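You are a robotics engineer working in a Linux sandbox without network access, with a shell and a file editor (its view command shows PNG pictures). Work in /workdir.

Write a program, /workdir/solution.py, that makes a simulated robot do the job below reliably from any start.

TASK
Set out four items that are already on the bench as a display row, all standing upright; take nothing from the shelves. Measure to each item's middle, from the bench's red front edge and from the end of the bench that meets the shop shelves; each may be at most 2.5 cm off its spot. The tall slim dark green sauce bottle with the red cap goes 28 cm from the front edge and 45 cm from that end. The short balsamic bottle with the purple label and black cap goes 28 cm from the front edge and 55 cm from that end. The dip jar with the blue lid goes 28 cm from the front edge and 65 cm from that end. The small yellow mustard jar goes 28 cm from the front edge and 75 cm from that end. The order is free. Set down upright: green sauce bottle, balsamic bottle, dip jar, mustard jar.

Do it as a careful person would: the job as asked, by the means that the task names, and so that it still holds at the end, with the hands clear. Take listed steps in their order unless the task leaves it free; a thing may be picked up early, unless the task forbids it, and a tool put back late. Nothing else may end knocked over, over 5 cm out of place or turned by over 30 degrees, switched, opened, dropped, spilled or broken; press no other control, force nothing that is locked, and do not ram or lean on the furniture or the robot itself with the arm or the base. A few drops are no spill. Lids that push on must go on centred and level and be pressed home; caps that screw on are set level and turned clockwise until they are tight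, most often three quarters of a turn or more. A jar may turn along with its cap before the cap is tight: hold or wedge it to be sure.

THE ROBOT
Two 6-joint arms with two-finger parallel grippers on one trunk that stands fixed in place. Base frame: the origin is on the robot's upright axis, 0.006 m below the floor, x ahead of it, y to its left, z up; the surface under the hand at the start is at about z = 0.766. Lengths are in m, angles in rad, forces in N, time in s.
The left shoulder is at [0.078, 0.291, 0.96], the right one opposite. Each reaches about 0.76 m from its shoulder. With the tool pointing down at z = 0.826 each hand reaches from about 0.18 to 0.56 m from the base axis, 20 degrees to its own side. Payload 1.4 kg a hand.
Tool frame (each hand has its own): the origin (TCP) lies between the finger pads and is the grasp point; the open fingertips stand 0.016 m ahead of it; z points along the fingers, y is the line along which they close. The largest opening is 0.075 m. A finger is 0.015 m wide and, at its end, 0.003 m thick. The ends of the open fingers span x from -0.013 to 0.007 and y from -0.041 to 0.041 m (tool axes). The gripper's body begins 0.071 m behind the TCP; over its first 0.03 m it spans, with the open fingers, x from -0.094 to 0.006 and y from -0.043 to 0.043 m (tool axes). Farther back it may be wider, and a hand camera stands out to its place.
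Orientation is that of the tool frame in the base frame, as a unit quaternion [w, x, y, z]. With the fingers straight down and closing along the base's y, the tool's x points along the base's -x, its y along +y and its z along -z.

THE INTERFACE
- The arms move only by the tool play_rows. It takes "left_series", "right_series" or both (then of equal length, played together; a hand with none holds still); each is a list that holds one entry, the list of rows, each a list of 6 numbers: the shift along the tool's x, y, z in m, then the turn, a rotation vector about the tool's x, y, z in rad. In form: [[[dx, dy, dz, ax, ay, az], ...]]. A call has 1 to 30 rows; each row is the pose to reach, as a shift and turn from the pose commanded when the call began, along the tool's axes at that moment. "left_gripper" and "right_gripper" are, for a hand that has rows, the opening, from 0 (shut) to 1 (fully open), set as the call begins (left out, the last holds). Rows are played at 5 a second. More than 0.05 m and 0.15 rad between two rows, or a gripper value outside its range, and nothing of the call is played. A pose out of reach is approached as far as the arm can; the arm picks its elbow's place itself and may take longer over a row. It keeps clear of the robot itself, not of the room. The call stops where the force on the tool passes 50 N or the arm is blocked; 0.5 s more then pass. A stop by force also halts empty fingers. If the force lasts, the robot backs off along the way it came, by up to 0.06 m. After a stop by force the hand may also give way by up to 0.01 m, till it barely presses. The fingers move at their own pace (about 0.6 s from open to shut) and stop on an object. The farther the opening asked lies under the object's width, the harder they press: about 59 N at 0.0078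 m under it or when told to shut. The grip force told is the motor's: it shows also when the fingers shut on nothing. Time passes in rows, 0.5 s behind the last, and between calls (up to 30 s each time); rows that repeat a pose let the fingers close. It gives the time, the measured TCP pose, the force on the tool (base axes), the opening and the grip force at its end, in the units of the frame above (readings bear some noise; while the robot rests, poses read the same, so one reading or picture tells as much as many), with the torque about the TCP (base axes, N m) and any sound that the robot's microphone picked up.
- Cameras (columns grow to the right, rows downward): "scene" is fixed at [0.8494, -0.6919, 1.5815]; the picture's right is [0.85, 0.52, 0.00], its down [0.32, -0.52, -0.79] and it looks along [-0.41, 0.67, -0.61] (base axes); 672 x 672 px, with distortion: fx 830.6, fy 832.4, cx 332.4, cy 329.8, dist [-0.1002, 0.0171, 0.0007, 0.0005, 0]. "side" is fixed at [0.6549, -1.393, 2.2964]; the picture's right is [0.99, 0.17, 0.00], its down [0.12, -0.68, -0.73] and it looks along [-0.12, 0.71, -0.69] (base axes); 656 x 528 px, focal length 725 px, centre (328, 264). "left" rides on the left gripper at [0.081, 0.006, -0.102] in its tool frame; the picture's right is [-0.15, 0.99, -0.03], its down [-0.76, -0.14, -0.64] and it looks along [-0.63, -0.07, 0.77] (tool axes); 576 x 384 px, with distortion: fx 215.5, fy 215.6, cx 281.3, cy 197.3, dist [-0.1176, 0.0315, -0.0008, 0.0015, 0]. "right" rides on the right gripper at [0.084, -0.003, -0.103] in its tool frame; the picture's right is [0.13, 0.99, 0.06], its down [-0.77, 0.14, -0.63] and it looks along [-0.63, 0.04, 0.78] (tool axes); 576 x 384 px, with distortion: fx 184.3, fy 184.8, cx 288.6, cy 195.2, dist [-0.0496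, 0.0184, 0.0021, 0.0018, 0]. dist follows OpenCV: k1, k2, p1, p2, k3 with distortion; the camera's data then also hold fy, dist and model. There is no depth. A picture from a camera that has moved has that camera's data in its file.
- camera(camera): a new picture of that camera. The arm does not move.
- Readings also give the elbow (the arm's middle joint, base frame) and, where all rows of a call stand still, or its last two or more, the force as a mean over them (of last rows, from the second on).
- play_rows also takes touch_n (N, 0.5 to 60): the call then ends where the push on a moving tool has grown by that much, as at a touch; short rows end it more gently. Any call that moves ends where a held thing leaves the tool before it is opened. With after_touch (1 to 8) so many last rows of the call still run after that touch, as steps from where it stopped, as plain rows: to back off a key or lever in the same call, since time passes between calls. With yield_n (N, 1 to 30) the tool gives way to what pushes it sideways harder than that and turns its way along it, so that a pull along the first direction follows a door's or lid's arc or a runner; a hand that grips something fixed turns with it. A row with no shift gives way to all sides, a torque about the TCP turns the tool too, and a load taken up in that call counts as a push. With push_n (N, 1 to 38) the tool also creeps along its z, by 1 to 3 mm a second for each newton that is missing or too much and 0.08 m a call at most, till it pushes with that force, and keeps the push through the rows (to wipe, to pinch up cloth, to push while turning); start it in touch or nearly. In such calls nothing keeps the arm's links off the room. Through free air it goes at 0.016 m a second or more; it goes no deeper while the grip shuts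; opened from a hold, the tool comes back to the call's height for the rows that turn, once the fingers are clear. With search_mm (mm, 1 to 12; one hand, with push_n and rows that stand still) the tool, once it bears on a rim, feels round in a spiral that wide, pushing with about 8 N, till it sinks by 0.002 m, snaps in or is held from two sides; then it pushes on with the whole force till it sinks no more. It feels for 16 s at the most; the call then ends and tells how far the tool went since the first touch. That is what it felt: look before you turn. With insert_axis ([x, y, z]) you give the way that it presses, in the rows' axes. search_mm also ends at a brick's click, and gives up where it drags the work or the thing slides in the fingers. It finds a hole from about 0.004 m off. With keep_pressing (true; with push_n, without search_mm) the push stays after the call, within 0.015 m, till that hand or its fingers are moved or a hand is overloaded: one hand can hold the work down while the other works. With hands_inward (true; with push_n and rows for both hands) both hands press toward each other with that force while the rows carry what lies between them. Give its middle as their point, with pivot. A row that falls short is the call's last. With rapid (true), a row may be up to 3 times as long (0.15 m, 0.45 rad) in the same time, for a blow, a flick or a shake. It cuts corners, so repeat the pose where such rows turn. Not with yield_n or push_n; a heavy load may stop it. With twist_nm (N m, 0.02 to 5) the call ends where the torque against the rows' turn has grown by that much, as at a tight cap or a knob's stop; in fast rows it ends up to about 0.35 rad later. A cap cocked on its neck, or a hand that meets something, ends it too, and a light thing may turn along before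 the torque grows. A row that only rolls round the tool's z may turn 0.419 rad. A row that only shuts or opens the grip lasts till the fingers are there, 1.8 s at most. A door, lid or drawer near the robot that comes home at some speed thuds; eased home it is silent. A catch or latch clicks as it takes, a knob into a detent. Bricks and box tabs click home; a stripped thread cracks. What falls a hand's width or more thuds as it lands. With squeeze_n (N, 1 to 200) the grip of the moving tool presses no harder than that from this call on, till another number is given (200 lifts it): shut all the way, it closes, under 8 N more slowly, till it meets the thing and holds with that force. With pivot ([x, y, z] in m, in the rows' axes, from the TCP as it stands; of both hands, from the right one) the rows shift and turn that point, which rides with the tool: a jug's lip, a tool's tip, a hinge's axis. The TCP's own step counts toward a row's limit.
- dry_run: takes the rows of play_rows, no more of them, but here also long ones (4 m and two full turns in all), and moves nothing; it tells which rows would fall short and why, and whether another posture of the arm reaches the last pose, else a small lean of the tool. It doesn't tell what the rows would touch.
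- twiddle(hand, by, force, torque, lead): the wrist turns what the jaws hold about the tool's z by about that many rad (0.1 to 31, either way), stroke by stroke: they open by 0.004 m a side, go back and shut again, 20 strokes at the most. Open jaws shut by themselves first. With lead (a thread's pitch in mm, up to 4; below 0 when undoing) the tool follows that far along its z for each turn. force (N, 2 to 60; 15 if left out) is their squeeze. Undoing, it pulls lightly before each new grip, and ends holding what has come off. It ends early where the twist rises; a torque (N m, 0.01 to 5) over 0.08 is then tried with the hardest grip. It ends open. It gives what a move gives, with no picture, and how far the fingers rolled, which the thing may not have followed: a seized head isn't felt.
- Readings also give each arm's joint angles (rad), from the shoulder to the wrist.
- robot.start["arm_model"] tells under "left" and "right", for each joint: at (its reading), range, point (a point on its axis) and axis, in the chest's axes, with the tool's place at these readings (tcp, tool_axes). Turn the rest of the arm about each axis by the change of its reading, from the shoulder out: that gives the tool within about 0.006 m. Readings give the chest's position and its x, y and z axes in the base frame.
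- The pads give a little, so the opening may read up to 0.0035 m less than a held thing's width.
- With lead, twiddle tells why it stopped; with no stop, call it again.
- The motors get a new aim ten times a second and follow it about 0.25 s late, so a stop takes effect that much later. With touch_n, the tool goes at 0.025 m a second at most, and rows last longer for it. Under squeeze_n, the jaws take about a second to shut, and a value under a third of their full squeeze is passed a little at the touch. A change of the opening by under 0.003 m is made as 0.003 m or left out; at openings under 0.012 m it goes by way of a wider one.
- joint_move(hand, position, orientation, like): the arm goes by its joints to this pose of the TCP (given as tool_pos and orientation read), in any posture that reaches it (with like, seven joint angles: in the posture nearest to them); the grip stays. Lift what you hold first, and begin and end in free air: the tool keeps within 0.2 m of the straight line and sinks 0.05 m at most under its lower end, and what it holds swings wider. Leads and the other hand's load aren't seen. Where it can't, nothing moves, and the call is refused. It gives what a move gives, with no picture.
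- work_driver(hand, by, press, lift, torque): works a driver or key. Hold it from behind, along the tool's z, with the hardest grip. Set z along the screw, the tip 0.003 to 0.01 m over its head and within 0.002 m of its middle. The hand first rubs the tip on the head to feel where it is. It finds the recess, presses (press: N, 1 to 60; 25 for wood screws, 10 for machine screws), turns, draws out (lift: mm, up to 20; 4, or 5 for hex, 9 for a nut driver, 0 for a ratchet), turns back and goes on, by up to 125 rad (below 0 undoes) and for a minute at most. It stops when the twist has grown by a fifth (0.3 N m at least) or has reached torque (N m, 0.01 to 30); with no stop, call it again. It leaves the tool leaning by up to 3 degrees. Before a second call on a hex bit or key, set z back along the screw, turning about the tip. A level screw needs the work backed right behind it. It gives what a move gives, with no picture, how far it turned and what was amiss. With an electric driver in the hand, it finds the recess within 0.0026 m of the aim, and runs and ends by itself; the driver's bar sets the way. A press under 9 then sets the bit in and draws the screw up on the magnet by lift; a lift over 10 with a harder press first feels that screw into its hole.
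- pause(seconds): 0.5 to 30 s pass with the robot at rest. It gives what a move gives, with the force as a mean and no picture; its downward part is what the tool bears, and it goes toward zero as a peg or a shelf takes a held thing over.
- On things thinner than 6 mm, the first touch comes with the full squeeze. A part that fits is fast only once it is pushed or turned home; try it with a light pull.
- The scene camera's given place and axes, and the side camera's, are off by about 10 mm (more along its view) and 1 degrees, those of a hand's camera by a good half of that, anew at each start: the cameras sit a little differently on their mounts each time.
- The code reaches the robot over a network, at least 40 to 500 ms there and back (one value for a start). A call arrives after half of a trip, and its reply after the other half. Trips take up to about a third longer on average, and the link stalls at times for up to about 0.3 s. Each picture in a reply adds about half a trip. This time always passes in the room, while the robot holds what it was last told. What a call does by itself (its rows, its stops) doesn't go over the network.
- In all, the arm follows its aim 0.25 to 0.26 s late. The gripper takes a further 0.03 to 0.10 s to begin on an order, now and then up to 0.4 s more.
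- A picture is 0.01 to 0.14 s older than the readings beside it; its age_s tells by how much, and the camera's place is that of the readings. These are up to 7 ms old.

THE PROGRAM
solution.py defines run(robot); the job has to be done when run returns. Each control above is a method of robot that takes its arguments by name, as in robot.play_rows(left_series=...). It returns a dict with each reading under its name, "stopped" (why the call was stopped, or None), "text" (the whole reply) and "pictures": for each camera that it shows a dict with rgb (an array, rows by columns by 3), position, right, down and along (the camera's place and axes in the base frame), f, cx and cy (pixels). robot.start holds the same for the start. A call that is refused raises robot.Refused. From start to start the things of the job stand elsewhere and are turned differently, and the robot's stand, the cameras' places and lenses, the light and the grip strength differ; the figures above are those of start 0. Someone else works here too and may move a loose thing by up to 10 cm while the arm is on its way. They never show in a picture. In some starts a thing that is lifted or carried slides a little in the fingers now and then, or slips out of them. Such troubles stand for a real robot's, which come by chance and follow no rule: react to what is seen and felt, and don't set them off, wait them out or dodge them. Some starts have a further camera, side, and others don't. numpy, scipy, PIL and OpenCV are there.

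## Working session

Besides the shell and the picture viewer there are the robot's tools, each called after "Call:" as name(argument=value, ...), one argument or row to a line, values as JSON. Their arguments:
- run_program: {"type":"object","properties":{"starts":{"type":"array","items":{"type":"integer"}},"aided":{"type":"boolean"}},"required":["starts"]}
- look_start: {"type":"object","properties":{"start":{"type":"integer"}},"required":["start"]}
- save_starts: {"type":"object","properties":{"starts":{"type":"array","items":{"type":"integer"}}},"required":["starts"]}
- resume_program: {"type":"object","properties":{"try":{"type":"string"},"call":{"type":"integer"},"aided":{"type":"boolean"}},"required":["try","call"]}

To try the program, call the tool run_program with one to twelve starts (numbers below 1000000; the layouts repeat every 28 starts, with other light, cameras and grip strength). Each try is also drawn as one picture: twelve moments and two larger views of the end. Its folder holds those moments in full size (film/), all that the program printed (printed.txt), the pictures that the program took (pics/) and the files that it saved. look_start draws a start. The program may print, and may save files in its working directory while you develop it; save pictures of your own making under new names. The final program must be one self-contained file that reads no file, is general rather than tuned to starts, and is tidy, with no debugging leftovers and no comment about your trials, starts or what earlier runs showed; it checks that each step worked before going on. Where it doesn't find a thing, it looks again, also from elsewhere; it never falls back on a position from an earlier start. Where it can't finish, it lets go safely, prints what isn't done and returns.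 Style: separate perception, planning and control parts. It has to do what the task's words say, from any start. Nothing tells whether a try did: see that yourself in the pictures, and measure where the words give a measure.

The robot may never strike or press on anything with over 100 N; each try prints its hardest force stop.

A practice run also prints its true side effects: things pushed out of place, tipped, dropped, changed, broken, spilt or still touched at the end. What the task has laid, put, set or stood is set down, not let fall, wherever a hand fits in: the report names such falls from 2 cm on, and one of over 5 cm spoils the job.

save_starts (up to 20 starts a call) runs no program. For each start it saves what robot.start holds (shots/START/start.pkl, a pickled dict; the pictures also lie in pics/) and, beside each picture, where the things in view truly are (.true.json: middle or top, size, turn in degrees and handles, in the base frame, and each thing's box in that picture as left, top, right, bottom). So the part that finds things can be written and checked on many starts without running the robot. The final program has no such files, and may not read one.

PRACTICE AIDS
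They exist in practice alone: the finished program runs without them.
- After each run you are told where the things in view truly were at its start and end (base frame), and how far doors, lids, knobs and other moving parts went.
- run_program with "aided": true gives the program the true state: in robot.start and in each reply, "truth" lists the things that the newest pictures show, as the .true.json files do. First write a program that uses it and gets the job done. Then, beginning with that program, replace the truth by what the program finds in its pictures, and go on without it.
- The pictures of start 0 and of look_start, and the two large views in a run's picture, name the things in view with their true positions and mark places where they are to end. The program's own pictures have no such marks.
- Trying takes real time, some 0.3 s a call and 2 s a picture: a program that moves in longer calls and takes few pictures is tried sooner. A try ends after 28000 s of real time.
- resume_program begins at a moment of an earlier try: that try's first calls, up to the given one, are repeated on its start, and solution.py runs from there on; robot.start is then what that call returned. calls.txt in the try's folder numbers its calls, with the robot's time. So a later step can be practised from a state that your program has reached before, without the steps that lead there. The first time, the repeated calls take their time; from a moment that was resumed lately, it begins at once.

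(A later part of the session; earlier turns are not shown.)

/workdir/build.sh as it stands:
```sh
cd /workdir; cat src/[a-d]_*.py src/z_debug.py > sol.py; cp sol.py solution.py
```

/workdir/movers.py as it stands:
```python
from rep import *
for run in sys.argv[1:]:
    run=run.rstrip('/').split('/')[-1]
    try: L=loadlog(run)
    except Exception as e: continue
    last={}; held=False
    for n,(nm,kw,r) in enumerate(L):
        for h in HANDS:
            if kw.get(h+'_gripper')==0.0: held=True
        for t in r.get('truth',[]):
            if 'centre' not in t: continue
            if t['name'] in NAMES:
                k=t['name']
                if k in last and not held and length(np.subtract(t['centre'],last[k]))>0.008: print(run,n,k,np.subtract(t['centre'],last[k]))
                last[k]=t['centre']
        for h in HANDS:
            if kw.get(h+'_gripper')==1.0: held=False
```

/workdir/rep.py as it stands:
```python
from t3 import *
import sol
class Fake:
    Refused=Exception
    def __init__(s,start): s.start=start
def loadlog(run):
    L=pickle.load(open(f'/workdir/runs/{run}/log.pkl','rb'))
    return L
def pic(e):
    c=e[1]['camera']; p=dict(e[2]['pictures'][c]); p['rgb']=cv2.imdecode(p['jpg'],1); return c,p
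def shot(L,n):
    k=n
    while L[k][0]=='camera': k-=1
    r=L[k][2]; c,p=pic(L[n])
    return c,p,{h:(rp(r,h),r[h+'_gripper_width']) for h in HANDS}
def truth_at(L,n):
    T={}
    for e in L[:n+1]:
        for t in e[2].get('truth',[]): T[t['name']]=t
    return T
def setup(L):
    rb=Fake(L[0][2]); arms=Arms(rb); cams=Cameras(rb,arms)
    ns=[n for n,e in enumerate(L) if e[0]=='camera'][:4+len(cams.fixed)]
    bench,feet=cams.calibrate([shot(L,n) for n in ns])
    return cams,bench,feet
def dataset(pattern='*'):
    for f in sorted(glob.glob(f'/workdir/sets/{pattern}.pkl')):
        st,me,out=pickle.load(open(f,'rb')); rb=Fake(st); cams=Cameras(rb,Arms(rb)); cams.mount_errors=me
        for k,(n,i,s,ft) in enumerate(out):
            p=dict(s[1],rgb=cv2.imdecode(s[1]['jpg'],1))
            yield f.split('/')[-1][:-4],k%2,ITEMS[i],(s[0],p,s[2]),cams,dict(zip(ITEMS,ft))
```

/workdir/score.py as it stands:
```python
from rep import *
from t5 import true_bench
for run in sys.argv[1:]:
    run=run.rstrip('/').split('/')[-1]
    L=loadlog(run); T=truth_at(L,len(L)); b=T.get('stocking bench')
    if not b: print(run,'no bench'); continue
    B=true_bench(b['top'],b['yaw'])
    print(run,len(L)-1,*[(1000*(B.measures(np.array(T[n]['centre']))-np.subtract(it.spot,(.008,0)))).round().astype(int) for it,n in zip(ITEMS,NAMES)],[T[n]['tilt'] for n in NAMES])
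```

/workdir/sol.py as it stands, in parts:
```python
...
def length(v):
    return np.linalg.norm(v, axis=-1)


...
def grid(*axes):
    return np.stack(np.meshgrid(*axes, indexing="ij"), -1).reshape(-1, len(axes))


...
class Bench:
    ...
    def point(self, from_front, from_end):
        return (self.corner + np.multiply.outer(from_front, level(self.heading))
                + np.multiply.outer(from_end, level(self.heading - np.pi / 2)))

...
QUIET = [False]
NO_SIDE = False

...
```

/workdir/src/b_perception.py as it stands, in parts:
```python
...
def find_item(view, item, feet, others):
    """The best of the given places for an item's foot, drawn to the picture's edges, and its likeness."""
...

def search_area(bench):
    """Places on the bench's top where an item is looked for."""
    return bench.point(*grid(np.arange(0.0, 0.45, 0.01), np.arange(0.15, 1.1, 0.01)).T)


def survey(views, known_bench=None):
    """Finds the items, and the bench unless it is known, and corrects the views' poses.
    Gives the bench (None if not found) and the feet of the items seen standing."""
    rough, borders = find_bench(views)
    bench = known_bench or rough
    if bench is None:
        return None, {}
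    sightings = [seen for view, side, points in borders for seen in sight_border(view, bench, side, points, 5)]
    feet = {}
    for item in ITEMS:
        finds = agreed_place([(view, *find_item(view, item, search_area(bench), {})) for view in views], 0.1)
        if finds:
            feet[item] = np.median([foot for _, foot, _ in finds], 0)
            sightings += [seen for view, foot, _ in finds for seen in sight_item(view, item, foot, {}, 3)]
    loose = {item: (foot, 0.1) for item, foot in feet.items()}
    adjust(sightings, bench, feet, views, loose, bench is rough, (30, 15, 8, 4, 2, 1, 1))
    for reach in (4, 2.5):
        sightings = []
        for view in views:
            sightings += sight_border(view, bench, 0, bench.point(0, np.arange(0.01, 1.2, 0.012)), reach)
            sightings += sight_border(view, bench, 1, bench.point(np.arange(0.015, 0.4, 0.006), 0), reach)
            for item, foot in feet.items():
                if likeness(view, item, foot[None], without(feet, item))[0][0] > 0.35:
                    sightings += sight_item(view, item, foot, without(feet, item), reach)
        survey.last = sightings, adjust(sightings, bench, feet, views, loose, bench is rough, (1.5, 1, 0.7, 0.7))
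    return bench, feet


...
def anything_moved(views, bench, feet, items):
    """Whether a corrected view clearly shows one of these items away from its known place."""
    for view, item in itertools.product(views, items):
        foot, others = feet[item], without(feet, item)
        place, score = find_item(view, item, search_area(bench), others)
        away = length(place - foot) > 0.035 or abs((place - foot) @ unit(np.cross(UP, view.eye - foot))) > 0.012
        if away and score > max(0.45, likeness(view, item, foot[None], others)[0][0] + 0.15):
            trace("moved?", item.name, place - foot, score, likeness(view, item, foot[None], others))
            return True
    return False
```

```bash
cd /workdir && for d in shots/*; do echo -n "$(basename $d):$(ls $d/pics | grep -c side.png) "; done; echo; cat t10.py; python t10.py '009*' noside
```

```text
0:1 1:1 10:1 11:1 12:1 13:1 14:1 15:1 16:1 17:1 18:1 19:1 2:1 20:1 21:1 22:1 23:1 24:1 25:1 26:1 27:1 28:1 29:1 3:1 30:1 31:1 4:1 5:1 6:1 7:1 8:1 9:1 
from rep import *
from t5 import true_bench
QUIET[0]=True
E=[]
for f in sorted(glob.glob('runs/'+sys.argv[1]+'/log.pkl')):
    run=f.split('/')[1]; L=loadlog(run); b=truth_at(L,len(L)).get('stocking bench'); T=truth_at(L,8)
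    if not b: continue
    B=true_bench(b['top'],b['yaw'])
    rb=Fake(L[0][2]); cams=Cameras(rb,Arms(rb)); ns=[n for n,e in enumerate(L) if e[0]=='camera'][:4+len(cams.fixed)]
    if 'noside' in sys.argv: ns=[n for n in ns if L[n][1]['camera']!='side']
    bench,feet=cams.calibrate([shot(L,n) for n in ns])
    if len(feet)<4: print(run,'MISSING',len(feet)); continue
    tf=np.array([[*T[a]['centre'][:2],b['top'][2]] for a in NAMES]); ef=np.array([feet[i] for i in ITEMS])
    rel=1000*(bench.measures(ef)-B.measures(tf))
    E.append([*1000*(ef-tf).mean(0),*rel.mean(0),*rel[1],*rel[2]])
    if 'v' in sys.argv: print(run,np.round(E[-1]))
print('abs xyz | rel mean | balsamic | dip\n',np.mean(E,0).round(1),'\n',np.std(E,0).round(1),'\n',np.abs(E).max(0).round(1))
abs xyz | rel mean | balsamic | dip
 [ 1.8  0.2 -4.6  0.3  6.3  0.3  5.1  0.3  7.4] 
 [1.  1.8 1.8 1.  2.6 1.8 2.4 0.7 2.8] 
 [ 3.4  3.2  7.5  1.5 10.5  3.   9.3  1.3 11.2]
```

```bash
cd /workdir && python t10.py '009*' && python - <<'E'
import re
p='src/b_perception.py'; s=open(p).read()
old='''        place, score = find_item(view, item, search_area(bench), others)
        away ='''
new='''        place, score = find_item(view, item, search_area(bench, others), others)
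        away ='''
assert old in s; s=s.replace(old,new)
old='''def search_area(bench):
    """Places on the bench's top where an item is looked for."""
    return bench.point(*grid(np.arange(0.0, 0.45, 0.01), np.arange(0.15, 1.1, 0.01)).T)
'''
new='''def search_area(bench, others):
    """The places on the bench's top, not taken by other items, where an item is looked for."""
    places = bench.point(*grid(np.arange(0.0, 0.45, 0.01), np.arange(0.15, 1.1, 0.01)).T)
    for foot in others.values():
        places = places[length(places - foot) > 0.03]
    return places
'''
assert old in s; s=s.replace(old,new)
s=s.replace('search_area(bench), {})','search_area(bench, {}), {})')
open(p,'w').write(s)
E
sed -i 's/^NO_SIDE = False/NO_SIDE = True/' src/z_debug.py; sh build.sh; grep -n "search_area" sol.py
```

```text
abs xyz | rel mean | balsamic | dip
 [ 1.4  0.4 -4.6  0.2  6.   0.1  5.   0.2  6.8] 
 [0.9 2.  1.9 1.  2.4 1.8 2.3 0.6 2.5] 
 [ 2.5  3.8  7.6  1.5  9.8  3.1  9.   1.  10.4]
630:def search_area(bench, others):
648:        finds = agreed_place([(view, *find_item(view, item, search_area(bench, {}), {})) for view in views], 0.1)
704:        place, score = find_item(view, item, search_area(bench, others), others)
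```

Call:
run_program(
  starts=[22,23,24,25,26,27,28,29],
  aided=true,
)

```text
start 22: the program ran to its end; ended at 241 s after 132 calls; force stops 0; side effects: none; picture: runs/010_start22/film.png
truly, at the start (base frame, m): green chilli sauce bottle middle [0.352, 0.068, 0.853], turned 33.0 degrees; stocking bench top [0.738, -0.183, 0.756], turned -92.0 degrees; balsamic bottle middle [0.38, 0.142, 0.822], turned 130.0 degrees; burger dip jar middle [0.34, -0.222, 0.806], turned -83.0 degrees; mustard jar middle [0.379, -0.071, 0.797], turned -147.0 degrees; green chilli sauce cap middle [0.352, 0.068, 0.944], turned 33.0 degrees; balsamic cap middle [0.38, 0.142, 0.881], turned 130.0 degrees; burger dip lid middle [0.34, -0.222, 0.85], turned -83.0 degrees; mustard lid middle [0.379, -0.071, 0.836], turned -147.0 degrees; ink pad middle [0.62, -0.285, 0.764], turned -100.0 degrees; tasting dish middle [0.559, -0.397, 0.771], turned -51.0 degrees; rubber stamp middle [0.679, -0.093, 0.795], turned -72.0 degrees; tasting dish middle [0.498, -0.482, 0.771], turned -132.0 degrees
truly, at the end (base frame, m): green chilli sauce bottle middle [0.509, 0.168, 0.853], turned 54.0 degrees; stocking bench top [0.738, -0.183, 0.756], turned -92.0 degrees; balsamic bottle middle [0.504, 0.08, 0.822], turned 157.0 degrees; burger dip jar middle [0.497, -0.027, 0.806], turned -74.0 degrees; mustard jar middle [0.494, -0.119, 0.797], turned -141.0 degrees; tasting dish middle [0.498, -0.482, 0.771], turned -132.0 degrees; mustard lid middle [0.494, -0.119, 0.836], turned -141.0 degrees; green chilli sauce cap middle [0.509, 0.168, 0.944], turned 54.0 degrees; tasting dish middle [0.559, -0.397, 0.771], turned -51.0 degrees; ink pad middle [0.62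, -0.285, 0.764], turned -100.0 degrees; sponge middle [0.517, -0.611, 0.772]; burger dip lid middle [0.497, -0.027, 0.85], turned -74.0 degrees
truly, parts that move: power switch slides from 0 (shut) to 10 (open) mm: 10 at the start, 10 to 10 on the way, 10 at the end; print key slides from 0 (shut) to 3 (open) mm: -0 at the start, -0 to -0 on the way, -0 at the end; clear key slides from 0 (shut) to 3 (open) mm: -0 at the start, -0 to -0 on the way, -0 at the end; top drawer slides from 0 (shut) to 645 (open) mm: 0 at the start, 0 to 0 on the way, 0 at the end; second drawer slides from 0 (shut) to 645 (open) mm: 0 at the start, 0 to 0 on the way, 0 at the end; label printer hood turns from 0 (shut) to 100 (open) degrees: -0 at the start, -0 to -0 on the way, -0 at the end; left stock cupboard door turns from 0 (shut) to 108 (open) degrees: 0 at the start, 0 to 0 on the way, 0 at the end
Done: the green sauce bottle stands 0.6 cm from its spot.
Done: the balsamic bottle stands 0.8 cm from its spot.
Done: the dip jar stands 0.2 cm from its spot.
Done: the mustard jar stands 0.5 cm from its spot.

start 23: the program ran to its end; ended at 185 s after 104 calls; force stops 0; side effects: none; picture: runs/010_start23/film.png
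truly, at the start (base frame, m): green chilli sauce bottle middle [0.415, 0.099, 0.847], turned 152.0 degrees; stocking bench top [0.766, -0.162, 0.75], turned -96.0 degrees; balsamic bottle middle [0.426, 0.186, 0.816], turned -175.0 degrees; burger dip jar middle [0.388, -0.141, 0.8], turned -127.0 degrees; mustard jar middle [0.423, -0.024, 0.791], turned 160.0 degrees; burger dip lid middle [0.388, -0.141, 0.844], turned -127.0 degrees; mustard lid middle [0.423, -0.024, 0.83], turned 160.0 degrees; green chilli sauce cap middle [0.415, 0.099, 0.938], turned 152.0 degrees; balsamic cap middle [0.426, 0.186, 0.875], turned -175.0 degrees; tasting dish middle [0.528, -0.305, 0.765], turned -70.0 degrees; rubber stamp middle [0.635, -0.123, 0.789], turned -58.0 degrees
truly, at the end (base frame, m): green chilli sauce bottle middle [0.562, 0.2, 0.847], turned 171.0 degrees; stocking bench top [0.766, -0.162, 0.75], turned -96.0 degrees; balsamic bottle middle [0.558, 0.11, 0.816], turned -179.0 degrees; burger dip jar middle [0.543, 0.01, 0.8], turned -113.0 degrees; mustard jar middle [0.527, -0.084, 0.791], turned 166.0 degrees; tasting dish middle [0.528, -0.305, 0.765], turned -70.0 degrees; green chilli sauce cap middle [0.562, 0.2, 0.938], turned 171.0 degrees; tasting dish middle [0.548, -0.467, 0.765], turned -145.0 degrees; sponge middle [0.519, -0.575, 0.766]; mustard lid middle [0.527, -0.084, 0.83], turned 166.0 degrees
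truly, parts that move: left stock cupboard door turns from 0 (shut) to 108 (open) degrees: 0 at the start, 0 to 0 on the way, 0 at the end; clear key slides from 0 (shut) to 3 (open) mm: -0 at the start, -0 to -0 on the way, -0 at the end; power switch slides from 0 (shut) to 10 (open) mm: 10 at the start, 10 to 10 on the way, 10 at the end; print key slides from 0 (shut) to 3 (open) mm: -0 at the start, -0 to -0 on the way, -0 at the end; top drawer slides from 0 (shut) to 645 (open) mm: 0 at the start, 0 to 0 on the way, 0 at the end; second drawer slides from 0 (shut) to 645 (open) mm: 0 at the start, 0 to 0 on the way, 0 at the end
Done: the green sauce bottle stands 0.9 cm from its spot.
Done: the balsamic bottle stands 1.1 cm from its spot.
Done: the dip jar stands 0.7 cm from its spot.
Done: the mustard jar stands 0.5 cm from its spot.

start 24: the program ran to its end; ended at 204 s after 102 calls; force stops 0; side effects: none; picture: runs/010_start24/film.png
truly, at the start (base frame, m): green chilli sauce bottle middle [0.331, 0.079, 0.863], turned 159.0 degrees; stocking bench top [0.757, -0.101, 0.766], turned -84.0 degrees; balsamic bottle middle [0.333, 0.259, 0.833], turned -175.0 degrees; burger dip jar middle [0.384, -0.143, 0.816], turned -1.0 degrees; mustard jar middle [0.365, -0.04, 0.808], turned 151.0 degrees; balsamic cap middle [0.333, 0.259, 0.892], turned -175.0 degrees; green chilli sauce cap middle [0.331, 0.079, 0.954], turned 159.0 degrees; mustard lid middle [0.365, -0.04, 0.846], turned 151.0 degrees; burger dip lid middle [0.384, -0.143, 0.861], turned -1.0 degrees; tasting dish middle [0.536, -0.289, 0.781], turned -105.0 degrees; top drawer middle [0.524, 0.374, 0.662], slid to 0.0 (shut 0.0, open 0.645)
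truly, at the end (base frame, m): green chilli sauce bottle middle [0.486, 0.213, 0.863], turned -152.0 degrees; stocking bench top [0.757, -0.101, 0.766], turned -84.0 degrees; balsamic bottle middle [0.498, 0.124, 0.833], turned -159.0 degrees; burger dip jar middle [0.505, 0.02, 0.816], turned 10.0 degrees; mustard jar middle [0.513, -0.07, 0.808], turned 157.0 degrees; green chilli sauce cap middle [0.486, 0.213, 0.954], turned -152.0 degrees; tasting dish middle [0.536, -0.289, 0.781], turned -105.0 degrees; tasting dish middle [0.557, -0.436, 0.781], turned -77.0 degrees; mustard lid middle [0.513, -0.07, 0.846], turned 157.0 degrees; balsamic cap middle [0.498, 0.124, 0.892], turned -159.0 degrees
truly, parts that move: top drawer slides from 0 (shut) to 645 (open) mm: 0 at the start, 0 to 0 on the way, 0 at the end; second drawer slides from 0 (shut) to 645 (open) mm: 0 at the start, 0 to 0 on the way, 0 at the end; power switch slides from 0 (shut) to 10 (open) mm: 10 at the start, 10 to 10 on the way, 10 at the end; print key slides from 0 (shut) to 3 (open) mm: -0 at the start, -0 to -0 on the way, -0 at the end; clear key slides from 0 (shut) to 3 (open) mm: -0 at the start, -0 to -0 on the way, -0 at the end
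Done: the green sauce bottle stands 1.0 cm from its spot.
Done: the balsamic bottle stands 0.9 cm from its spot.
Done: the dip jar stands 0.7 cm from its spot.
Done: the mustard jar stands 0.8 cm from its spot.

start 25: the program ran to its end; ended at 339 s after 203 calls; force stops 0; side effects: none; picture: runs/010_start25/film.png
truly, at the start (base frame, m): green chilli sauce bottle middle [0.415, 0.086, 0.853], turned 151.0 degrees; stocking bench top [0.776, -0.186, 0.756], turned -94.0 degrees; balsamic bottle middle [0.455, 0.184, 0.823], turned -101.0 degrees; burger dip jar middle [0.42, -0.181, 0.806], turned -163.0 degrees; mustard jar middle [0.412, -0.058, 0.798], turned 11.0 degrees; green chilli sauce cap middle [0.415, 0.086, 0.944], turned 151.0 degrees; burger dip lid middle [0.42, -0.181, 0.851], turned -163.0 degrees; balsamic cap middle [0.455, 0.184, 0.882], turned -101.0 degrees; mustard lid middle [0.412, -0.058, 0.836], turned 11.0 degrees; tasting dish middle [0.511, -0.387, 0.771], turned -63.0 degrees; ink pad middle [0.658, -0.277, 0.764], turned -100.0 degrees
truly, at the end (base frame, m): green chilli sauce bottle middle [0.561, 0.176, 0.853], turned 179.0 degrees; stocking bench top [0.776, -0.186, 0.756], turned -94.0 degrees; balsamic bottle middle [0.558, 0.072, 0.823], turned -120.0 degrees; burger dip jar middle [0.54, -0.037, 0.806], turned -168.0 degrees; mustard jar middle [0.541, -0.117, 0.798], turned 47.0 degrees; tasting dish middle [0.511, -0.387, 0.771], turned -63.0 degrees; tasting dish middle [0.542, -0.501, 0.771], turned -118.0 degrees; green chilli sauce cap middle [0.561, 0.176, 0.944], turned 179.0 degrees; mustard lid middle [0.541, -0.117, 0.836], turned 47.0 degrees; sponge middle [0.543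, -0.607, 0.773]; burger dip lid middle [0.54, -0.037, 0.851], turned -168.0 degrees
truly, parts that move: left stock cupboard door turns from 0 (shut) to 108 (open) degrees: 0 at the start, 0 to 0 on the way, 0 at the end; clear key slides from 0 (shut) to 3 (open) mm: -0 at the start, -0 to -0 on the way, -0 at the end; power switch slides from 0 (shut) to 10 (open) mm: 10 at the start, 10 to 10 on the way, 10 at the end; print key slides from 0 (shut) to 3 (open) mm: -0 at the start, -0 to -0 on the way, -0 at the end; top drawer slides from 0 (shut) to 645 (open) mm: 0 at the start, 0 to 0 on the way, 0 at the end; second drawer slides from 0 (shut) to 645 (open) mm: 0 at the start, 0 to 0 on the way, 0 at the end; label printer hood turns from 0 (shut) to 100 (open) degrees: -0 at the start, -0 to -0 on the way, -0 at the end
Looking again, since the right hand fell short (stopped in row 8 (right hand): the held thing left the tool; the commanded pose is now the measured one).
Looking again, since the right hand fell short (stopped in row 7 (right hand): the arm was blocked (hand on something outside); the commanded pose is now the measured one).
Done: the green sauce bottle stands 0.7 cm from its spot.
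Done: the balsamic bottle stands 1.1 cm from its spot.
Done: the dip jar stands 1.6 cm from its spot.
Done: the mustard jar stands 0.8 cm from its spot.

start 26: the program ran to its end; ended at 329 s after 162 calls; force stops 0; side effects: none; picture: runs/010_start26/film.png
truly, at the start (base frame, m): green chilli sauce bottle middle [0.396, 0.087, 0.862], turned 107.0 degrees; stocking bench top [0.811, -0.115, 0.765], turned -89.0 degrees; balsamic bottle middle [0.41, 0.263, 0.832], turned -4.0 degrees; burger dip jar middle [0.468, -0.157, 0.815], turned 119.0 degrees; mustard jar middle [0.442, -0.015, 0.807], turned 129.0 degrees; green chilli sauce cap middle [0.396, 0.087, 0.953], turned 107.0 degrees; balsamic cap middle [0.41, 0.263, 0.891], turned -4.0 degrees; burger dip lid middle [0.468, -0.157, 0.86], turned 119.0 degrees; mustard lid middle [0.442, -0.015, 0.845], turned 129.0 degrees; tasting dish middle [0.568, -0.298, 0.78], turned -125.0 degrees; ink pad middle [0.696, -0.217, 0.773], turned -133.0 degrees
truly, at the end (base frame, m): green chilli sauce bottle middle [0.567, 0.228, 0.862], turned 131.0 degrees; stocking bench top [0.811, -0.115, 0.765], turned -89.0 degrees; balsamic bottle middle [0.566, 0.135, 0.832], turned -26.0 degrees; burger dip jar middle [0.468, -0.157, 0.815], turned 119.0 degrees; mustard jar middle [0.442, -0.015, 0.807], turned 129.0 degrees; burger dip lid middle [0.468, -0.157, 0.86], turned 119.0 degrees; green chilli sauce cap middle [0.567, 0.228, 0.953], turned 131.0 degrees; tasting dish middle [0.568, -0.298, 0.78], turned -125.0 degrees; tasting dish middle [0.575, -0.443, 0.78], turned -34.0 degrees; mustard lid middle [0.442, -0.015, 0.845], turned 129.0 degrees
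truly, parts that move: top drawer slides from 0 (shut) to 645 (open) mm: 0 at the start, 0 to 0 on the way, 0 at the end; second drawer slides from 0 (shut) to 645 (open) mm: 0 at the start, 0 to 0 on the way, 0 at the end; power switch slides from 0 (shut) to 10 (open) mm: 10 at the start, 10 to 10 on the way, 10 at the end; print key slides from 0 (shut) to 3 (open) mm: -0 at the start, -0 to -0 on the way, -0 at the end; clear key slides from 0 (shut) to 3 (open) mm: -0 at the start, -0 to -0 on the way, -0 at the end
Looking again, since something seems to have moved.
Looking again, since something seems to have moved.
Looking again, since something seems to have moved.
Looking again, since something seems to have moved.
Looking again, since something seems to have moved.
Looking again, since something seems to have moved.
Looking again, since something seems to have moved.
Looking again, since something seems to have moved.
Looking again, since something seems to have moved.
Looking again, since something seems to have moved.
Looking again, since something seems to have moved.
Looking again, since something seems to have moved.
Looking again, since something seems to have moved.
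Looking again, since something seems to have moved.
Looking again, since something seems to have moved.
Looking again, since something seems to have moved.
Looking again, since something seems to have moved.
Not done: the green sauce bottle stands 5.2 cm from its spot.
Done: the balsamic bottle stands 0.6 cm from its spot.
Not done: the dip jar stands 21.2 cm from its spot.
Not done: the mustard jar stands 13.3 cm from its spot.

start 27: the program ran to its end; ended at 269 s after 138 calls; force stops 0; side effects: none; picture: runs/010_start27/film.png
truly, at the start (base frame, m): green chilli sauce bottle middle [0.398, 0.133, 0.85], turned -116.0 degrees; stocking bench top [0.734, -0.195, 0.753], turned -96.0 degrees; balsamic bottle middle [0.395, 0.23, 0.82], turned -117.0 degrees; burger dip jar middle [0.404, -0.179, 0.803], turned -13.0 degrees; mustard jar middle [0.388, -0.053, 0.795], turned -48.0 degrees; green chilli sauce cap middle [0.398, 0.133, 0.941], turned -116.0 degrees; balsamic cap middle [0.395, 0.23, 0.879], turned -117.0 degrees; burger dip lid middle [0.404, -0.179, 0.848], turned -13.0 degrees; mustard lid middle [0.388, -0.053, 0.833], turned -48.0 degrees; tasting dish middle [0.448, -0.368, 0.768], turned -65.0 degrees; rubber stamp middle [0.625, -0.136, 0.792], turned -145.0 degrees; ink pad middle [0.63, -0.305, 0.761], turned -117.0 degrees
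truly, at the end (base frame, m): green chilli sauce bottle middle [0.535, 0.188, 0.85], turned -122.0 degrees; stocking bench top [0.734, -0.195, 0.753], turned -96.0 degrees; balsamic bottle middle [0.522, 0.091, 0.82], turned -173.0 degrees; burger dip jar middle [0.515, -0.016, 0.803], turned 17.0 degrees; mustard jar middle [0.499, -0.11, 0.795], turned -63.0 degrees; tasting dish middle [0.448, -0.368, 0.768], turned -65.0 degrees; green chilli sauce cap middle [0.535, 0.188, 0.941], turned -122.0 degrees; mustard lid middle [0.499, -0.11, 0.833], turned -63.0 degrees; tasting dish middle [0.553, -0.484, 0.768], turned -134.0 degrees; sponge middle [0.481, -0.604, 0.769]; ink pad middle [0.63, -0.305, 0.761], turned -117.0 degrees; balsamic cap middle [0.522, 0.091, 0.879], turned -173.0 degrees
truly, parts that move: power switch slides from 0 (shut) to 10 (open) mm: 10 at the start, 10 to 10 on the way, 10 at the end; print key slides from 0 (shut) to 3 (open) mm: -0 at the start, -0 to -0 on the way, -0 at the end; clear key slides from 0 (shut) to 3 (open) mm: -0 at the start, -0 to -0 on the way, -0 at the end; top drawer slides from 0 (shut) to 645 (open) mm: 0 at the start, 0 to 0 on the way, 0 at the end; second drawer slides from 0 (shut) to 645 (open) mm: 0 at the start, 0 to 0 on the way, 0 at the end; label printer hood turns from 0 (shut) to 100 (open) degrees: -0 at the start, -0 to -0 on the way, -0 at the end; left stock cupboard door turns from 0 (shut) to 108 (open) degrees: 0 at the start, 0 to 0 on the way, 0 at the end
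Done: the green sauce bottle stands 1.1 cm from its spot.
Done: the balsamic bottle stands 1.2 cm from its spot.
Done: the dip jar stands 0.9 cm from its spot.
Done: the mustard jar stands 0.9 cm from its spot.

start 28: the program ran to its end; ended at 197 s after 104 calls; force stops 0; side effects: none; picture: runs/010_start28/film.png
truly, at the start (base frame, m): green chilli sauce bottle middle [0.412, 0.072, 0.863], turned -72.0 degrees; stocking bench top [0.769, -0.176, 0.766], turned -94.0 degrees; balsamic bottle middle [0.403, 0.243, 0.832], turned -102.0 degrees; burger dip jar middle [0.403, -0.167, 0.816], turned -30.0 degrees; mustard jar middle [0.41, -0.045, 0.807], turned -123.0 degrees; burger dip lid middle [0.403, -0.167, 0.86], turned -30.0 degrees; green chilli sauce cap middle [0.412, 0.072, 0.954], turned -72.0 degrees; balsamic cap middle [0.403, 0.243, 0.891], turned -102.0 degrees; mustard lid middle [0.41, -0.045, 0.846], turned -123.0 degrees; tasting dish middle [0.541, -0.331, 0.781], turned -125.0 degrees; ink pad middle [0.677, -0.239, 0.774], turned -72.0 degrees; rubber stamp middle [0.692, -0.102, 0.805], turned -133.0 degrees
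truly, at the end (base frame, m): green chilli sauce bottle middle [0.546, 0.183, 0.863], turned -63.0 degrees; stocking bench top [0.769, -0.176, 0.766], turned -94.0 degrees; balsamic bottle middle [0.546, 0.092, 0.832], turned -155.0 degrees; burger dip jar middle [0.537, -0.016, 0.816], turned 0.0 degrees; mustard jar middle [0.531, -0.104, 0.807], turned -106.0 degrees; tasting dish middle [0.541, -0.331, 0.781], turned -125.0 degrees; green chilli sauce cap middle [0.546, 0.183, 0.954], turned -63.0 degrees; tasting dish middle [0.566, -0.469, 0.781], turned -64.0 degrees; mustard lid middle [0.531, -0.104, 0.846], turned -106.0 degrees; sponge middle [0.536, -0.597, 0.782]
truly, parts that move: left stock cupboard door turns from 0 (shut) to 108 (open) degrees: 0 at the start, 0 to 0 on the way, 0 at the end; clear key slides from 0 (shut) to 3 (open) mm: -0 at the start, -0 to -0 on the way, -0 at the end; power switch slides from 0 (shut) to 10 (open) mm: 10 at the start, 10 to 10 on the way, 10 at the end; print key slides from 0 (shut) to 3 (open) mm: -0 at the start, -0 to -0 on the way, -0 at the end; label printer hood turns from 0 (shut) to 100 (open) degrees: -0 at the start, -0 to -0 on the way, -0 at the end; top drawer slides from 0 (shut) to 645 (open) mm: 0 at the start, 0 to 0 on the way, 0 at the end; second drawer slides from 0 (shut) to 645 (open) mm: 0 at the start, 0 to 0 on the way, 0 at the end
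Done: the green sauce bottle stands 0.3 cm from its spot.
Done: the balsamic bottle stands 0.9 cm from its spot.
Done: the dip jar stands 0.5 cm from its spot.
Done: the mustard jar stands 0.9 cm from its spot.

start 29: the program ran to its end; ended at 208 s after 110 calls; force stops 0; side effects: none; picture: runs/010_start29/film.png
truly, at the start (base frame, m): green chilli sauce bottle middle [0.364, 0.128, 0.858], turned 44.0 degrees; stocking bench top [0.758, -0.178, 0.761], turned -91.0 degrees; balsamic bottle middle [0.384, 0.198, 0.827], turned -3.0 degrees; burger dip jar middle [0.372, -0.194, 0.811], turned 14.0 degrees; mustard jar middle [0.409, -0.087, 0.802], turned 67.0 degrees; green chilli sauce cap middle [0.364, 0.128, 0.949], turned 44.0 degrees; burger dip lid middle [0.372, -0.194, 0.855], turned 14.0 degrees; balsamic cap middle [0.384, 0.198, 0.886], turned -3.0 degrees; mustard lid middle [0.409, -0.087, 0.841], turned 67.0 degrees; tasting dish middle [0.491, -0.376, 0.776], turned -70.0 degrees; rubber stamp middle [0.659, -0.128, 0.8], turned -130.0 degrees; ink pad middle [0.668, -0.254, 0.769], turned -92.0 degrees
truly, at the end (base frame, m): green chilli sauce bottle middle [0.522, 0.18, 0.858], turned 45.0 degrees; stocking bench top [0.758, -0.178, 0.761], turned -91.0 degrees; balsamic bottle middle [0.522, 0.083, 0.827], turned -30.0 degrees; burger dip jar middle [0.518, -0.029, 0.811], turned 36.0 degrees; mustard jar middle [0.521, -0.122, 0.802], turned 87.0 degrees; tasting dish middle [0.491, -0.376, 0.776], turned -70.0 degrees; green chilli sauce cap middle [0.522, 0.18, 0.949], turned 45.0 degrees; mustard lid middle [0.521, -0.122, 0.841], turned 87.0 degrees; tasting dish middle [0.606, -0.465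, 0.776], turned -77.0 degrees; burger dip lid middle [0.518, -0.029, 0.855], turned 36.0 degrees; sponge middle [0.546, -0.61, 0.777]
truly, parts that move: power switch slides from 0 (shut) to 10 (open) mm: 10 at the start, 10 to 10 on the way, 10 at the end; top drawer slides from 0 (shut) to 645 (open) mm: 0 at the start, 0 to 0 on the way, 0 at the end; print key slides from 0 (shut) to 3 (open) mm: -0 at the start, -0 to -0 on the way, -0 at the end; clear key slides from 0 (shut) to 3 (open) mm: -0 at the start, -0 to -0 on the way, -0 at the end; second drawer slides from 0 (shut) to 645 (open) mm: 0 at the start, 0 to 0 on the way, 0 at the end; label printer hood turns from 0 (shut) to 100 (open) degrees: -0 at the start, -0 to -0 on the way, -0 at the end; left stock cupboard door turns from 0 (shut) to 108 (open) degrees: 0 at the start, 0 to 0 on the way, 0 at the end
Done: the green sauce bottle stands 0.8 cm from its spot.
Done: the balsamic bottle stands 1.1 cm from its spot.
Done: the dip jar stands 0.4 cm from its spot.
Done: the mustard jar stands 0.9 cm from its spot.
```

```bash
cd /workdir && python score.py runs/010*; python movers.py runs/010*; grep -n "moved?\|PRINT\|state\|plan" runs/010_start26/trace.txt | cut -c1-250 | head -24; sed -n 100,125p runs/010_start26/trace.txt | cut -c1-200
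```

```text
010_start22 132 [4 4] [ 2 -8] [-1  0] [-1 -8] [0, 0, 0, 0]
010_start23 104 [5 8] [10 -2] [ 6 -1] [ 0 -6] [0, 0, 0, 0]
010_start24 102 [9 6] [11 -4] [8 0] [ 6 -9] [0, 0, 0, 0]
010_start25 203 [6 1] [10  5] [ 0 15] [ 6 -5] [0, 0, 0, 0]
010_start26 162 [8 0] [ 5 -7] [-98 183] [-122  -59] [0, 0, 0, 0]
010_start27 138 [  8 -13] [  5 -15] [ 9 -8] [  3 -13] [0, 0, 0, 0]
010_start28 104 [-2  4] [ 4 -5] [3 4] [ 3 -8] [0, 0, 0, 0]
010_start29 110 [ 3 -7] [  5 -10] [3 2] [ 8 -5] [0, 0, 0, 0]
010_start22 78 burger dip jar [-0.003 -0.008  0.   ]
010_start25 174 burger dip jar [-0.01  -0.002  0.   ]
13:state [0.288 0.683 0.761] 0.460 [0.398 0.087] [0.413 0.264] [ 0.469 -0.158] [ 0.444 -0.016] bench [0.105 0.597] [0.121 0.42 ] [0.174 0.843] [0.15  0.701]
14:plan balsamic bottle 0.012 1.772 ('left', np.float64(45.0), np.float64(0.08281774900609143), array([ -5.788, -17.184, -28.579]), array([0.121, 0.42 , 0.197, 0.487, 0.272, 0.555]))
64:state [0.288 0.683 0.761] 0.460 [0.398 0.087] [0.57  0.135] [ 0.469 -0.158] [ 0.444 -0.017] bench [0.105 0.597] [0.277 0.551] [0.174 0.842] [0.15  0.701]
65:plan green sauce bottle 0.012 2.581 ('left', np.float64(65.0), np.float64(0.11521767435606865), array([-32.25 , -20.057,  -7.864]), array([0.105, 0.597, 0.229, 0.446, 0.272, 0.455]))
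117:state [0.288 0.683 0.761] 0.460 [0.613 0.238] [0.569 0.135] [ 0.469 -0.158] [ 0.444 -0.017] bench [0.321 0.447] [0.277 0.551] [0.174 0.843] [0.15  0.701]
118:plan green sauce bottle 0.012 1.111 ('left', np.float64(65.0), np.float64(0.11521767435606865), array([-16.34 , -12.102,  -7.864]), array([0.321, 0.447, 0.297, 0.451, 0.272, 0.455]))
123:moved? green sauce bottle [-0.043 -0.011  0.   ] 0.929 (array([0.074]), array([1.]))
124:PRINT Looking again, since something seems to have moved.
130:state [0.288 0.683 0.761] 0.460 [0.613 0.239] [0.569 0.134] [ 0.469 -0.158] [ 0.444 -0.017] bench [0.321 0.446] [0.277 0.551] [0.174 0.843] [0.15  0.701]
131:plan dip jar 0.012 2.681 ('right', np.float64(45.0), np.float64(0.06641774900609143), array([19.157,  1.789, 53.176]), array([0.174, 0.843, 0.263, 0.789, 0.272, 0.655]))
136:moved? green sauce bottle [-0.043 -0.012  0.   ] 0.925 (array([0.074]), array([1.]))
137:PRINT Looking again, since something seems to have moved.
143:state [0.288 0.683 0.761] 0.460 [0.613 0.239] [0.569 0.135] [ 0.469 -0.158] [ 0.444 -0.017] bench [0.321 0.446] [0.277 0.551] [0.174 0.843] [0.15  0.702]
144:plan green sauce bottle 0.012 1.095 ('left', np.float64(65.0), np.float64(0.11521767435606865), array([-16.262, -12.063,  -7.864]), array([0.321, 0.446, 0.297, 0.451, 0.272, 0.455]))
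149:moved? green sauce bottle [-0.043 -0.01   0.   ] 0.934 (array([0.074]), array([1.]))
150:PRINT Looking again, since something seems to have moved.
156:state [0.288 0.683 0.761] 0.460 [0.61 0.24] [0.57  0.134] [ 0.469 -0.158] [ 0.444 -0.017] bench [0.318 0.445] [0.277 0.551] [0.174 0.843] [0.15  0.701]
157:plan dip jar 0.012 2.684 ('right', np.float64(45.0), np.float64(0.06641774900609143), array([19.156,  1.789, 53.176]), array([0.174, 0.843, 0.263, 0.789, 0.272, 0.655]))
162:moved? green sauce bottle [-0.04  -0.013  0.   ] 0.926 (array([0.074]), array([1.]))
163:PRINT Looking again, since something seems to have moved.
169:state [0.288 0.683 0.761] 0.460 [0.61 0.24] [0.569 0.134] [ 0.469 -0.158] [ 0.444 -0.017] bench [0.318 0.445] [0.277 0.551] [0.174 0.843] [0.15  0.701]
170:plan green sauce bottle 0.012 3.027 ('left', np.float64(72.0), 0.1, array([ -6.169, -24.205,  -7.864]), array([0.318, 0.445, 0.295, 0.45 , 0.272, 0.455]))
175:moved? green sauce bottle [-0.04  -0.013  0.   ] 0.913 (array([0.074]), array([1.]))
176:PRINT Looking again, since something seems to have moved.
#51 t 107.300 {} left 24 [0.5678, 0.2275, 0.8918] F [-5.3, 1.8, -4.1] w 0.0454 36.6 
      TRUE green chilli sauce bottle [0.561, 0.228, 0.88] tilt 4 foot 0.780 cap [0.567, 0.228, 0.97]
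   moved left left over [12.214 -2.069 21.115] [-0.789 -4.194  0.363]
   expect [569.538 234.374 874.1  ]
#52 t 109.900 {} left 8 [0.5743, 0.2266, 0.8748] F [-1.3, 0.6, 0.6] w 0.0454 36.9 
      TRUE green chilli sauce bottle [0.567, 0.227, 0.863] tilt 3 foot 0.765 cap [0.572, 0.227, 0.954]
#53 t 112.500 {} left 8 [0.5717, 0.2312, 0.8739] F [2.2, -0.7, 1.0] w 0.0454 36.5 
      TRUE green chilli sauce bottle [0.566, 0.229, 0.863] tilt 1 foot 0.765 cap [0.564, 0.23, 0.954]
#54 t 114.100 {'squeeze_n': 40.0, 'left_gripper': 0.69} left 3 [0.5716, 0.2317, 0.874] F [1.27, -0.85, 0.99] w 0.0513 0.1 
      TRUE green chilli sauce bottle [0.567, 0.228, 0.862] tilt 0 foot 0.765 cap [0.567, 0.228, 0.953]
#55 t 115.900 {'squeeze_n': 40.0, 'left_gripper': 1.0} left 3 [0.5711, 0.2318, 0.8732] F [1.55, -1.05, 0.36] w 0.0751 0.0 
#56 t 118.900 {} left 10 [0.5094, 0.2372, 0.9475] F [4.7, -0.6, -0.3] w 0.0751 0.2 
way 0.095
#57 t 122.700 {} left 14 [0.2732, 0.4451, 1.0314] F [0.3, -1.0, -0.2] w 0.0751 0.1 
#58 camera left
#59 camera right
#60 camera scene
state [0.288 0.683 0.761] 0.460 [0.613 0.238] [0.569 0.135] [ 0.469 -0.158] [ 0.444 -0.017] bench [0.321 0.447] [0.277 0.551] [0.174 0.843] [0.15  0.701]
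plan green sauce bottle 0.012 1.111 ('left', np.float64(65.0), np.float64(0.11521767435606865), array([-16.34 , -12.102,  -7.864]), array([0.321, 0.447, 0.297, 0.451, 0.272, 0.455]))
way 0.105
#61 t 130.600 {} left 11 [0.5507, 0.2569, 1.0617] F [-1.6, 0.0, 1.9] w 0.0751 0.1 
   moved left left over [ 0.817 -0.368 -8.947] [0.155 1.137 0.157]
#62 camera scene
moved? green sauce bottle [-0.043 -0.011  0.   ] 0.929 (array([0.074]), array([1.]))
PRINT Looking again, since something seems to have moved.
way 0.127
```

```bash
cd /workdir && grep -n "moved?\|PRINT\|state\|plan" runs/010_start25/trace.txt | cut -c1-250; grep -n -B8 -A14 "STOP" runs/010_start25/trace.txt | cut -c1-220
```

```text
13:state [0.314 0.648 0.753] -3.740 [0.416 0.085] [0.456 0.184] [ 0.422 -0.183] [ 0.413 -0.06 ] bench [0.138 0.555] [0.172 0.454] [0.161 0.822] [0.145 0.7  ]
14:plan dip jar 0.012 2.167 ('right', np.float64(35.0), np.float64(0.06646921191630917), array([17.866, 33.825, 49.785]), array([0.161, 0.822, 0.259, 0.776, 0.272, 0.655]))
45:PRINT Looking again, since the right hand fell short (stopped in row 8 (right hand): the held thing left the tool; the commanded pose is now the measured one).
53:state [0.314 0.648 0.753] -3.740 [0.416 0.085] [0.456 0.184] [ 0.446 -0.178] [ 0.413 -0.06 ] bench [0.138 0.555] [0.172 0.453] [0.185 0.815] [0.145 0.7  ]
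54:plan dip jar 0.012 2.010 ('right', np.float64(35.0), np.float64(0.06646921191630917), array([17.566, 33.676, 49.785]), array([0.185, 0.815, 0.271, 0.772, 0.272, 0.655]))
84:PRINT Looking again, since the right hand fell short (stopped in row 7 (right hand): the arm was blocked (hand on something outside); the commanded pose is now the measured one).
96:state [0.314 0.648 0.753] -3.740 [0.416 0.084] [0.456 0.184] [ 0.541 -0.149] [ 0.413 -0.06 ] bench [0.138 0.556] [0.172 0.454] [0.278 0.78 ] [0.144 0.7  ]
97:plan balsamic bottle 0.012 4.594 ('left', np.float64(55.0), np.float64(0.0730086259045769), array([-56.335, -77.646, -64.579]), array([0.172, 0.454, 0.219, 0.464, 0.272, 0.555]))
146:state [0.314 0.648 0.753] -3.740 [0.416 0.084] [0.563 0.081] [ 0.541 -0.149] [ 0.413 -0.06 ] bench [0.138 0.556] [0.286 0.55 ] [0.278 0.78 ] [0.145 0.7  ]
147:plan balsamic bottle 0.012 2.106 ('left', np.float64(45.0), np.float64(0.08281774900609143), array([-53.55 , -59.064, -64.579]), array([0.286, 0.55 , 0.279, 0.552, 0.272, 0.555]))
203:state [0.314 0.648 0.753] -3.740 [0.416 0.084] [0.559 0.071] [ 0.541 -0.149] [ 0.413 -0.06 ] bench [0.138 0.556] [0.282 0.559] [0.278 0.78 ] [0.145 0.7  ]
204:plan green sauce bottle 0.012 1.945 ('left', np.float64(65.0), np.float64(0.11521767435606865), array([-31.24 , -22.644, -14.048]), array([0.138, 0.556, 0.242, 0.463, 0.272, 0.455]))
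251:state [0.314 0.648 0.753] -3.740 [0.558 0.163] [0.559 0.072] [ 0.541 -0.149] [ 0.413 -0.06 ] bench [0.275 0.468] [0.282 0.559] [0.278 0.78 ] [0.145 0.7  ]
252:plan green sauce bottle 0.012 1.410 ('left', np.float64(65.0), np.float64(0.11521767435606865), array([-25.348, -19.698, -14.048]), array([0.275, 0.468, 0.274, 0.461, 0.272, 0.455]))
305:state [0.314 0.648 0.753] -3.740 [0.563 0.175] [0.559 0.072] [ 0.541 -0.149] [ 0.413 -0.06 ] bench [0.279 0.455] [0.282 0.559] [0.278 0.78 ] [0.144 0.7  ]
306:plan dip jar 0.012 1.403 ('right', np.float64(45.0), np.float64(0.06641774900609143), array([17.454, 33.62 , 49.785]), array([0.278, 0.78 , 0.275, 0.718, 0.272, 0.655]))
356:state [0.314 0.648 0.753] -3.740 [0.563 0.175] [0.559 0.072] [ 0.541 -0.039] [ 0.413 -0.06 ] bench [0.279 0.455] [0.282 0.559] [0.271 0.671] [0.144 0.7  ]
357:plan mustard jar 0.012 4.807 ('right', np.float64(45.0), 0.046, array([34.238, 52.288, 70.338]), array([0.144, 0.7  , 0.211, 0.767, 0.272, 0.755]))
406:state [0.314 0.648 0.753] -3.740 [0.563 0.175] [0.559 0.072] [ 0.541 -0.039] [ 0.542 -0.118] bench [0.279 0.455] [0.282 0.559] [0.271 0.671] [0.278 0.75 ]
407:PRINT Done: the green sauce bottle stands 0.7 cm from its spot.
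408:PRINT Done: the balsamic bottle stands 1.1 cm from its spot.
409:PRINT Done: the dip jar stands 1.6 cm from its spot.
410:PRINT Done: the mustard jar stands 0.8 cm from its spot.
34-      TRUE burger dip jar [0.416, -0.184, 0.807] tilt 1 foot 0.756 cap [0.417, -0.183, 0.851]
35-   moved right left over [7.041 2.759 9.174] [ 0.587 -1.645  0.031]
36-#20 t 30.600 {} right 3 [0.4044, -0.1883, 0.8223] F [-0.2, -0.1, -5.6] w 0.0638 33.8 
37-      TRUE burger dip jar [0.406, -0.187, 0.809] tilt 3 foot 0.757 cap [0.408, -0.186, 0.853]
38-   moved right left over [16.841  5.359 17.674] [ 1.152 -3.611 -0.026]
39-#21 t 31.900 {} right 3 [0.4054, -0.1884, 0.8311] F [0.0, 1.0, -6.0] w 0.0638 33.6 
40-      TRUE burger dip jar [0.406, -0.187, 0.818] tilt 3 foot 0.766 cap [0.409, -0.186, 0.862]
41-   moved right left over [15.841  5.459 17.374] [ 1.13  -3.471 -0.037]
42:#22 t 35.100 {} right 24 [0.4864, -0.1589, 0.8524] F [-0.6, -0.2, -0.3] w 0.0029 0.2 STOP stopped in row 8 (right hand): the held thing left the tool; the commanded pose is now the measured one stopped in row 8 (right
43-      TRUE burger dip jar [0.445, -0.175, 0.806] tilt 0 foot 0.756 cap [0.445, -0.175, 0.851]
44-   moved right left over [ 69.311 138.85   -3.926] [-0.378  0.393 23.837]
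45-PRINT Looking again, since the right hand fell short (stopped in row 8 (right hand): the held thing left the tool; the commanded pose is now the measured one).
46-#23 t 37.700 {} right 10 [0.4367, -0.185, 0.9319] F [3.6, 1.9, -1.5] w 0.0 43.2 
47-      TRUE burger dip jar [0.445, -0.176, 0.806] tilt 0 foot 0.756 cap [0.445, -0.176, 0.851]
48-way 0.043
49-#24 t 40.400 {} right 10 [0.2696, -0.3593, 1.0226] F [1.0, 0.2, 0.6] w 0.0 42.9 
50-#25 camera left
51-#26 camera right
52-#27 camera scene
53-state [0.314 0.648 0.753] -3.740 [0.416 0.085] [0.456 0.184] [ 0.446 -0.178] [ 0.413 -0.06 ] bench [0.138 0.555] [0.172 0.453] [0.185 0.815] [0.145 0.7  ]
54-plan dip jar 0.012 2.010 ('right', np.float64(35.0), np.float64(0.06646921191630917), array([17.566, 33.676, 49.785]), array([0.185, 0.815, 0.271, 0.772, 0.272, 0.655]))
55-way 0.040
56-#28 t 46.000 {} right 7 [0.3898, -0.1961, 1.0107] F [-0.6, -0.8, 1.0] w 0.0 43.1 
--
73-   moved right left over [-15.012  -4.478 -13.743] [-1.178  3.801  0.03 ]
74-#37 t 59.200 {} right 4 [0.4445, -0.1788, 0.868] F [-0.4, 1.0, 12.7] w 0.0 43.6 
75-   moved right left over [-14.112  -3.878 -13.043] [-1.094  3.485 -0.093]
76-#38 t 61.000 {} right 6 [0.4953, -0.1616, 0.8628] F [-4.4, -2.8, 19.1] w 0.0 42.8 
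77-      TRUE burger dip jar [0.535, -0.148, 0.806] tilt 0 foot 0.756 cap [0.535, -0.148, 0.851]
78-   moved right left over [-39.194 -12.995 -46.343] [-3.71  11.631 -0.113]
79-#39 t 63.200 {} right 8 [0.491, -0.1639, 0.8554] F [-3.5, -0.7, 27.6] w 0.0 42.8 
80-   moved right left over [-34.894 -10.695 -38.943] [-3.364 10.329 -0.177]
81:#40 t 65.800 {} right 7 [0.5034, -0.1589, 0.8691] F [-3.4, -1.0, 2.1] w 0.0 42.3 STOP stopped in row 7 (right hand): the arm was blocked (hand on something outside); the commanded pose is now the measured one stops so
82-      TRUE burger dip jar [0.539, -0.147, 0.806] tilt 0 foot 0.756 cap [0.539, -0.147, 0.851]
83-   moved right left over [-47.294 -15.695 -52.643] [-4.916 14.657 -0.172]
84-PRINT Looking again, since the right hand fell short (stopped in row 7 (right hand): the arm was blocked (hand on something outside); the commanded pose is now the measured one).
85-#41 t 68.400 {} right 10 [0.4258, -0.1844, 0.9255] F [3.1, 0.3, -0.2] w 0.0 43.2  stops so far: 1
86-way 0.039
87-#42 t 71.200 {} right 11 [0.2716, -0.3574, 1.0329] F [-2.8, 1.6, -2.5] w 0.0 43.4  stops so far: 1
88-#43 camera left
89-#44 camera right
90-#45 camera scene
91-#46 t 75.300 {'left_gripper': 1.0, 'right_gripper': 1.0} left 9 [0.2885, 0.2002, 1.0329] F [-2.8, 2.1, -2.9] w 0.075 0.0 right 9 [0.2909, -0.1197, 1.0338] F [-3.1, -2.9, -2.0] w 0.0749 0.1  stops so far: 1
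92-#47 camera left
93-#48 camera right
94-#49 camera scene
95-#50 t 81.100 {'left_gripper': 1.0, 'right_gripper': 1.0} left 9 [0.2674, 0.4506, 1.0235] F [-2.0, -2.7, -3.7] w 0.075 0.0 right 9 [0.2723, -0.36, 1.0298] F [-0.8, 0.5, -1.6] w 0.0749 0.1  stops so far: 1
```

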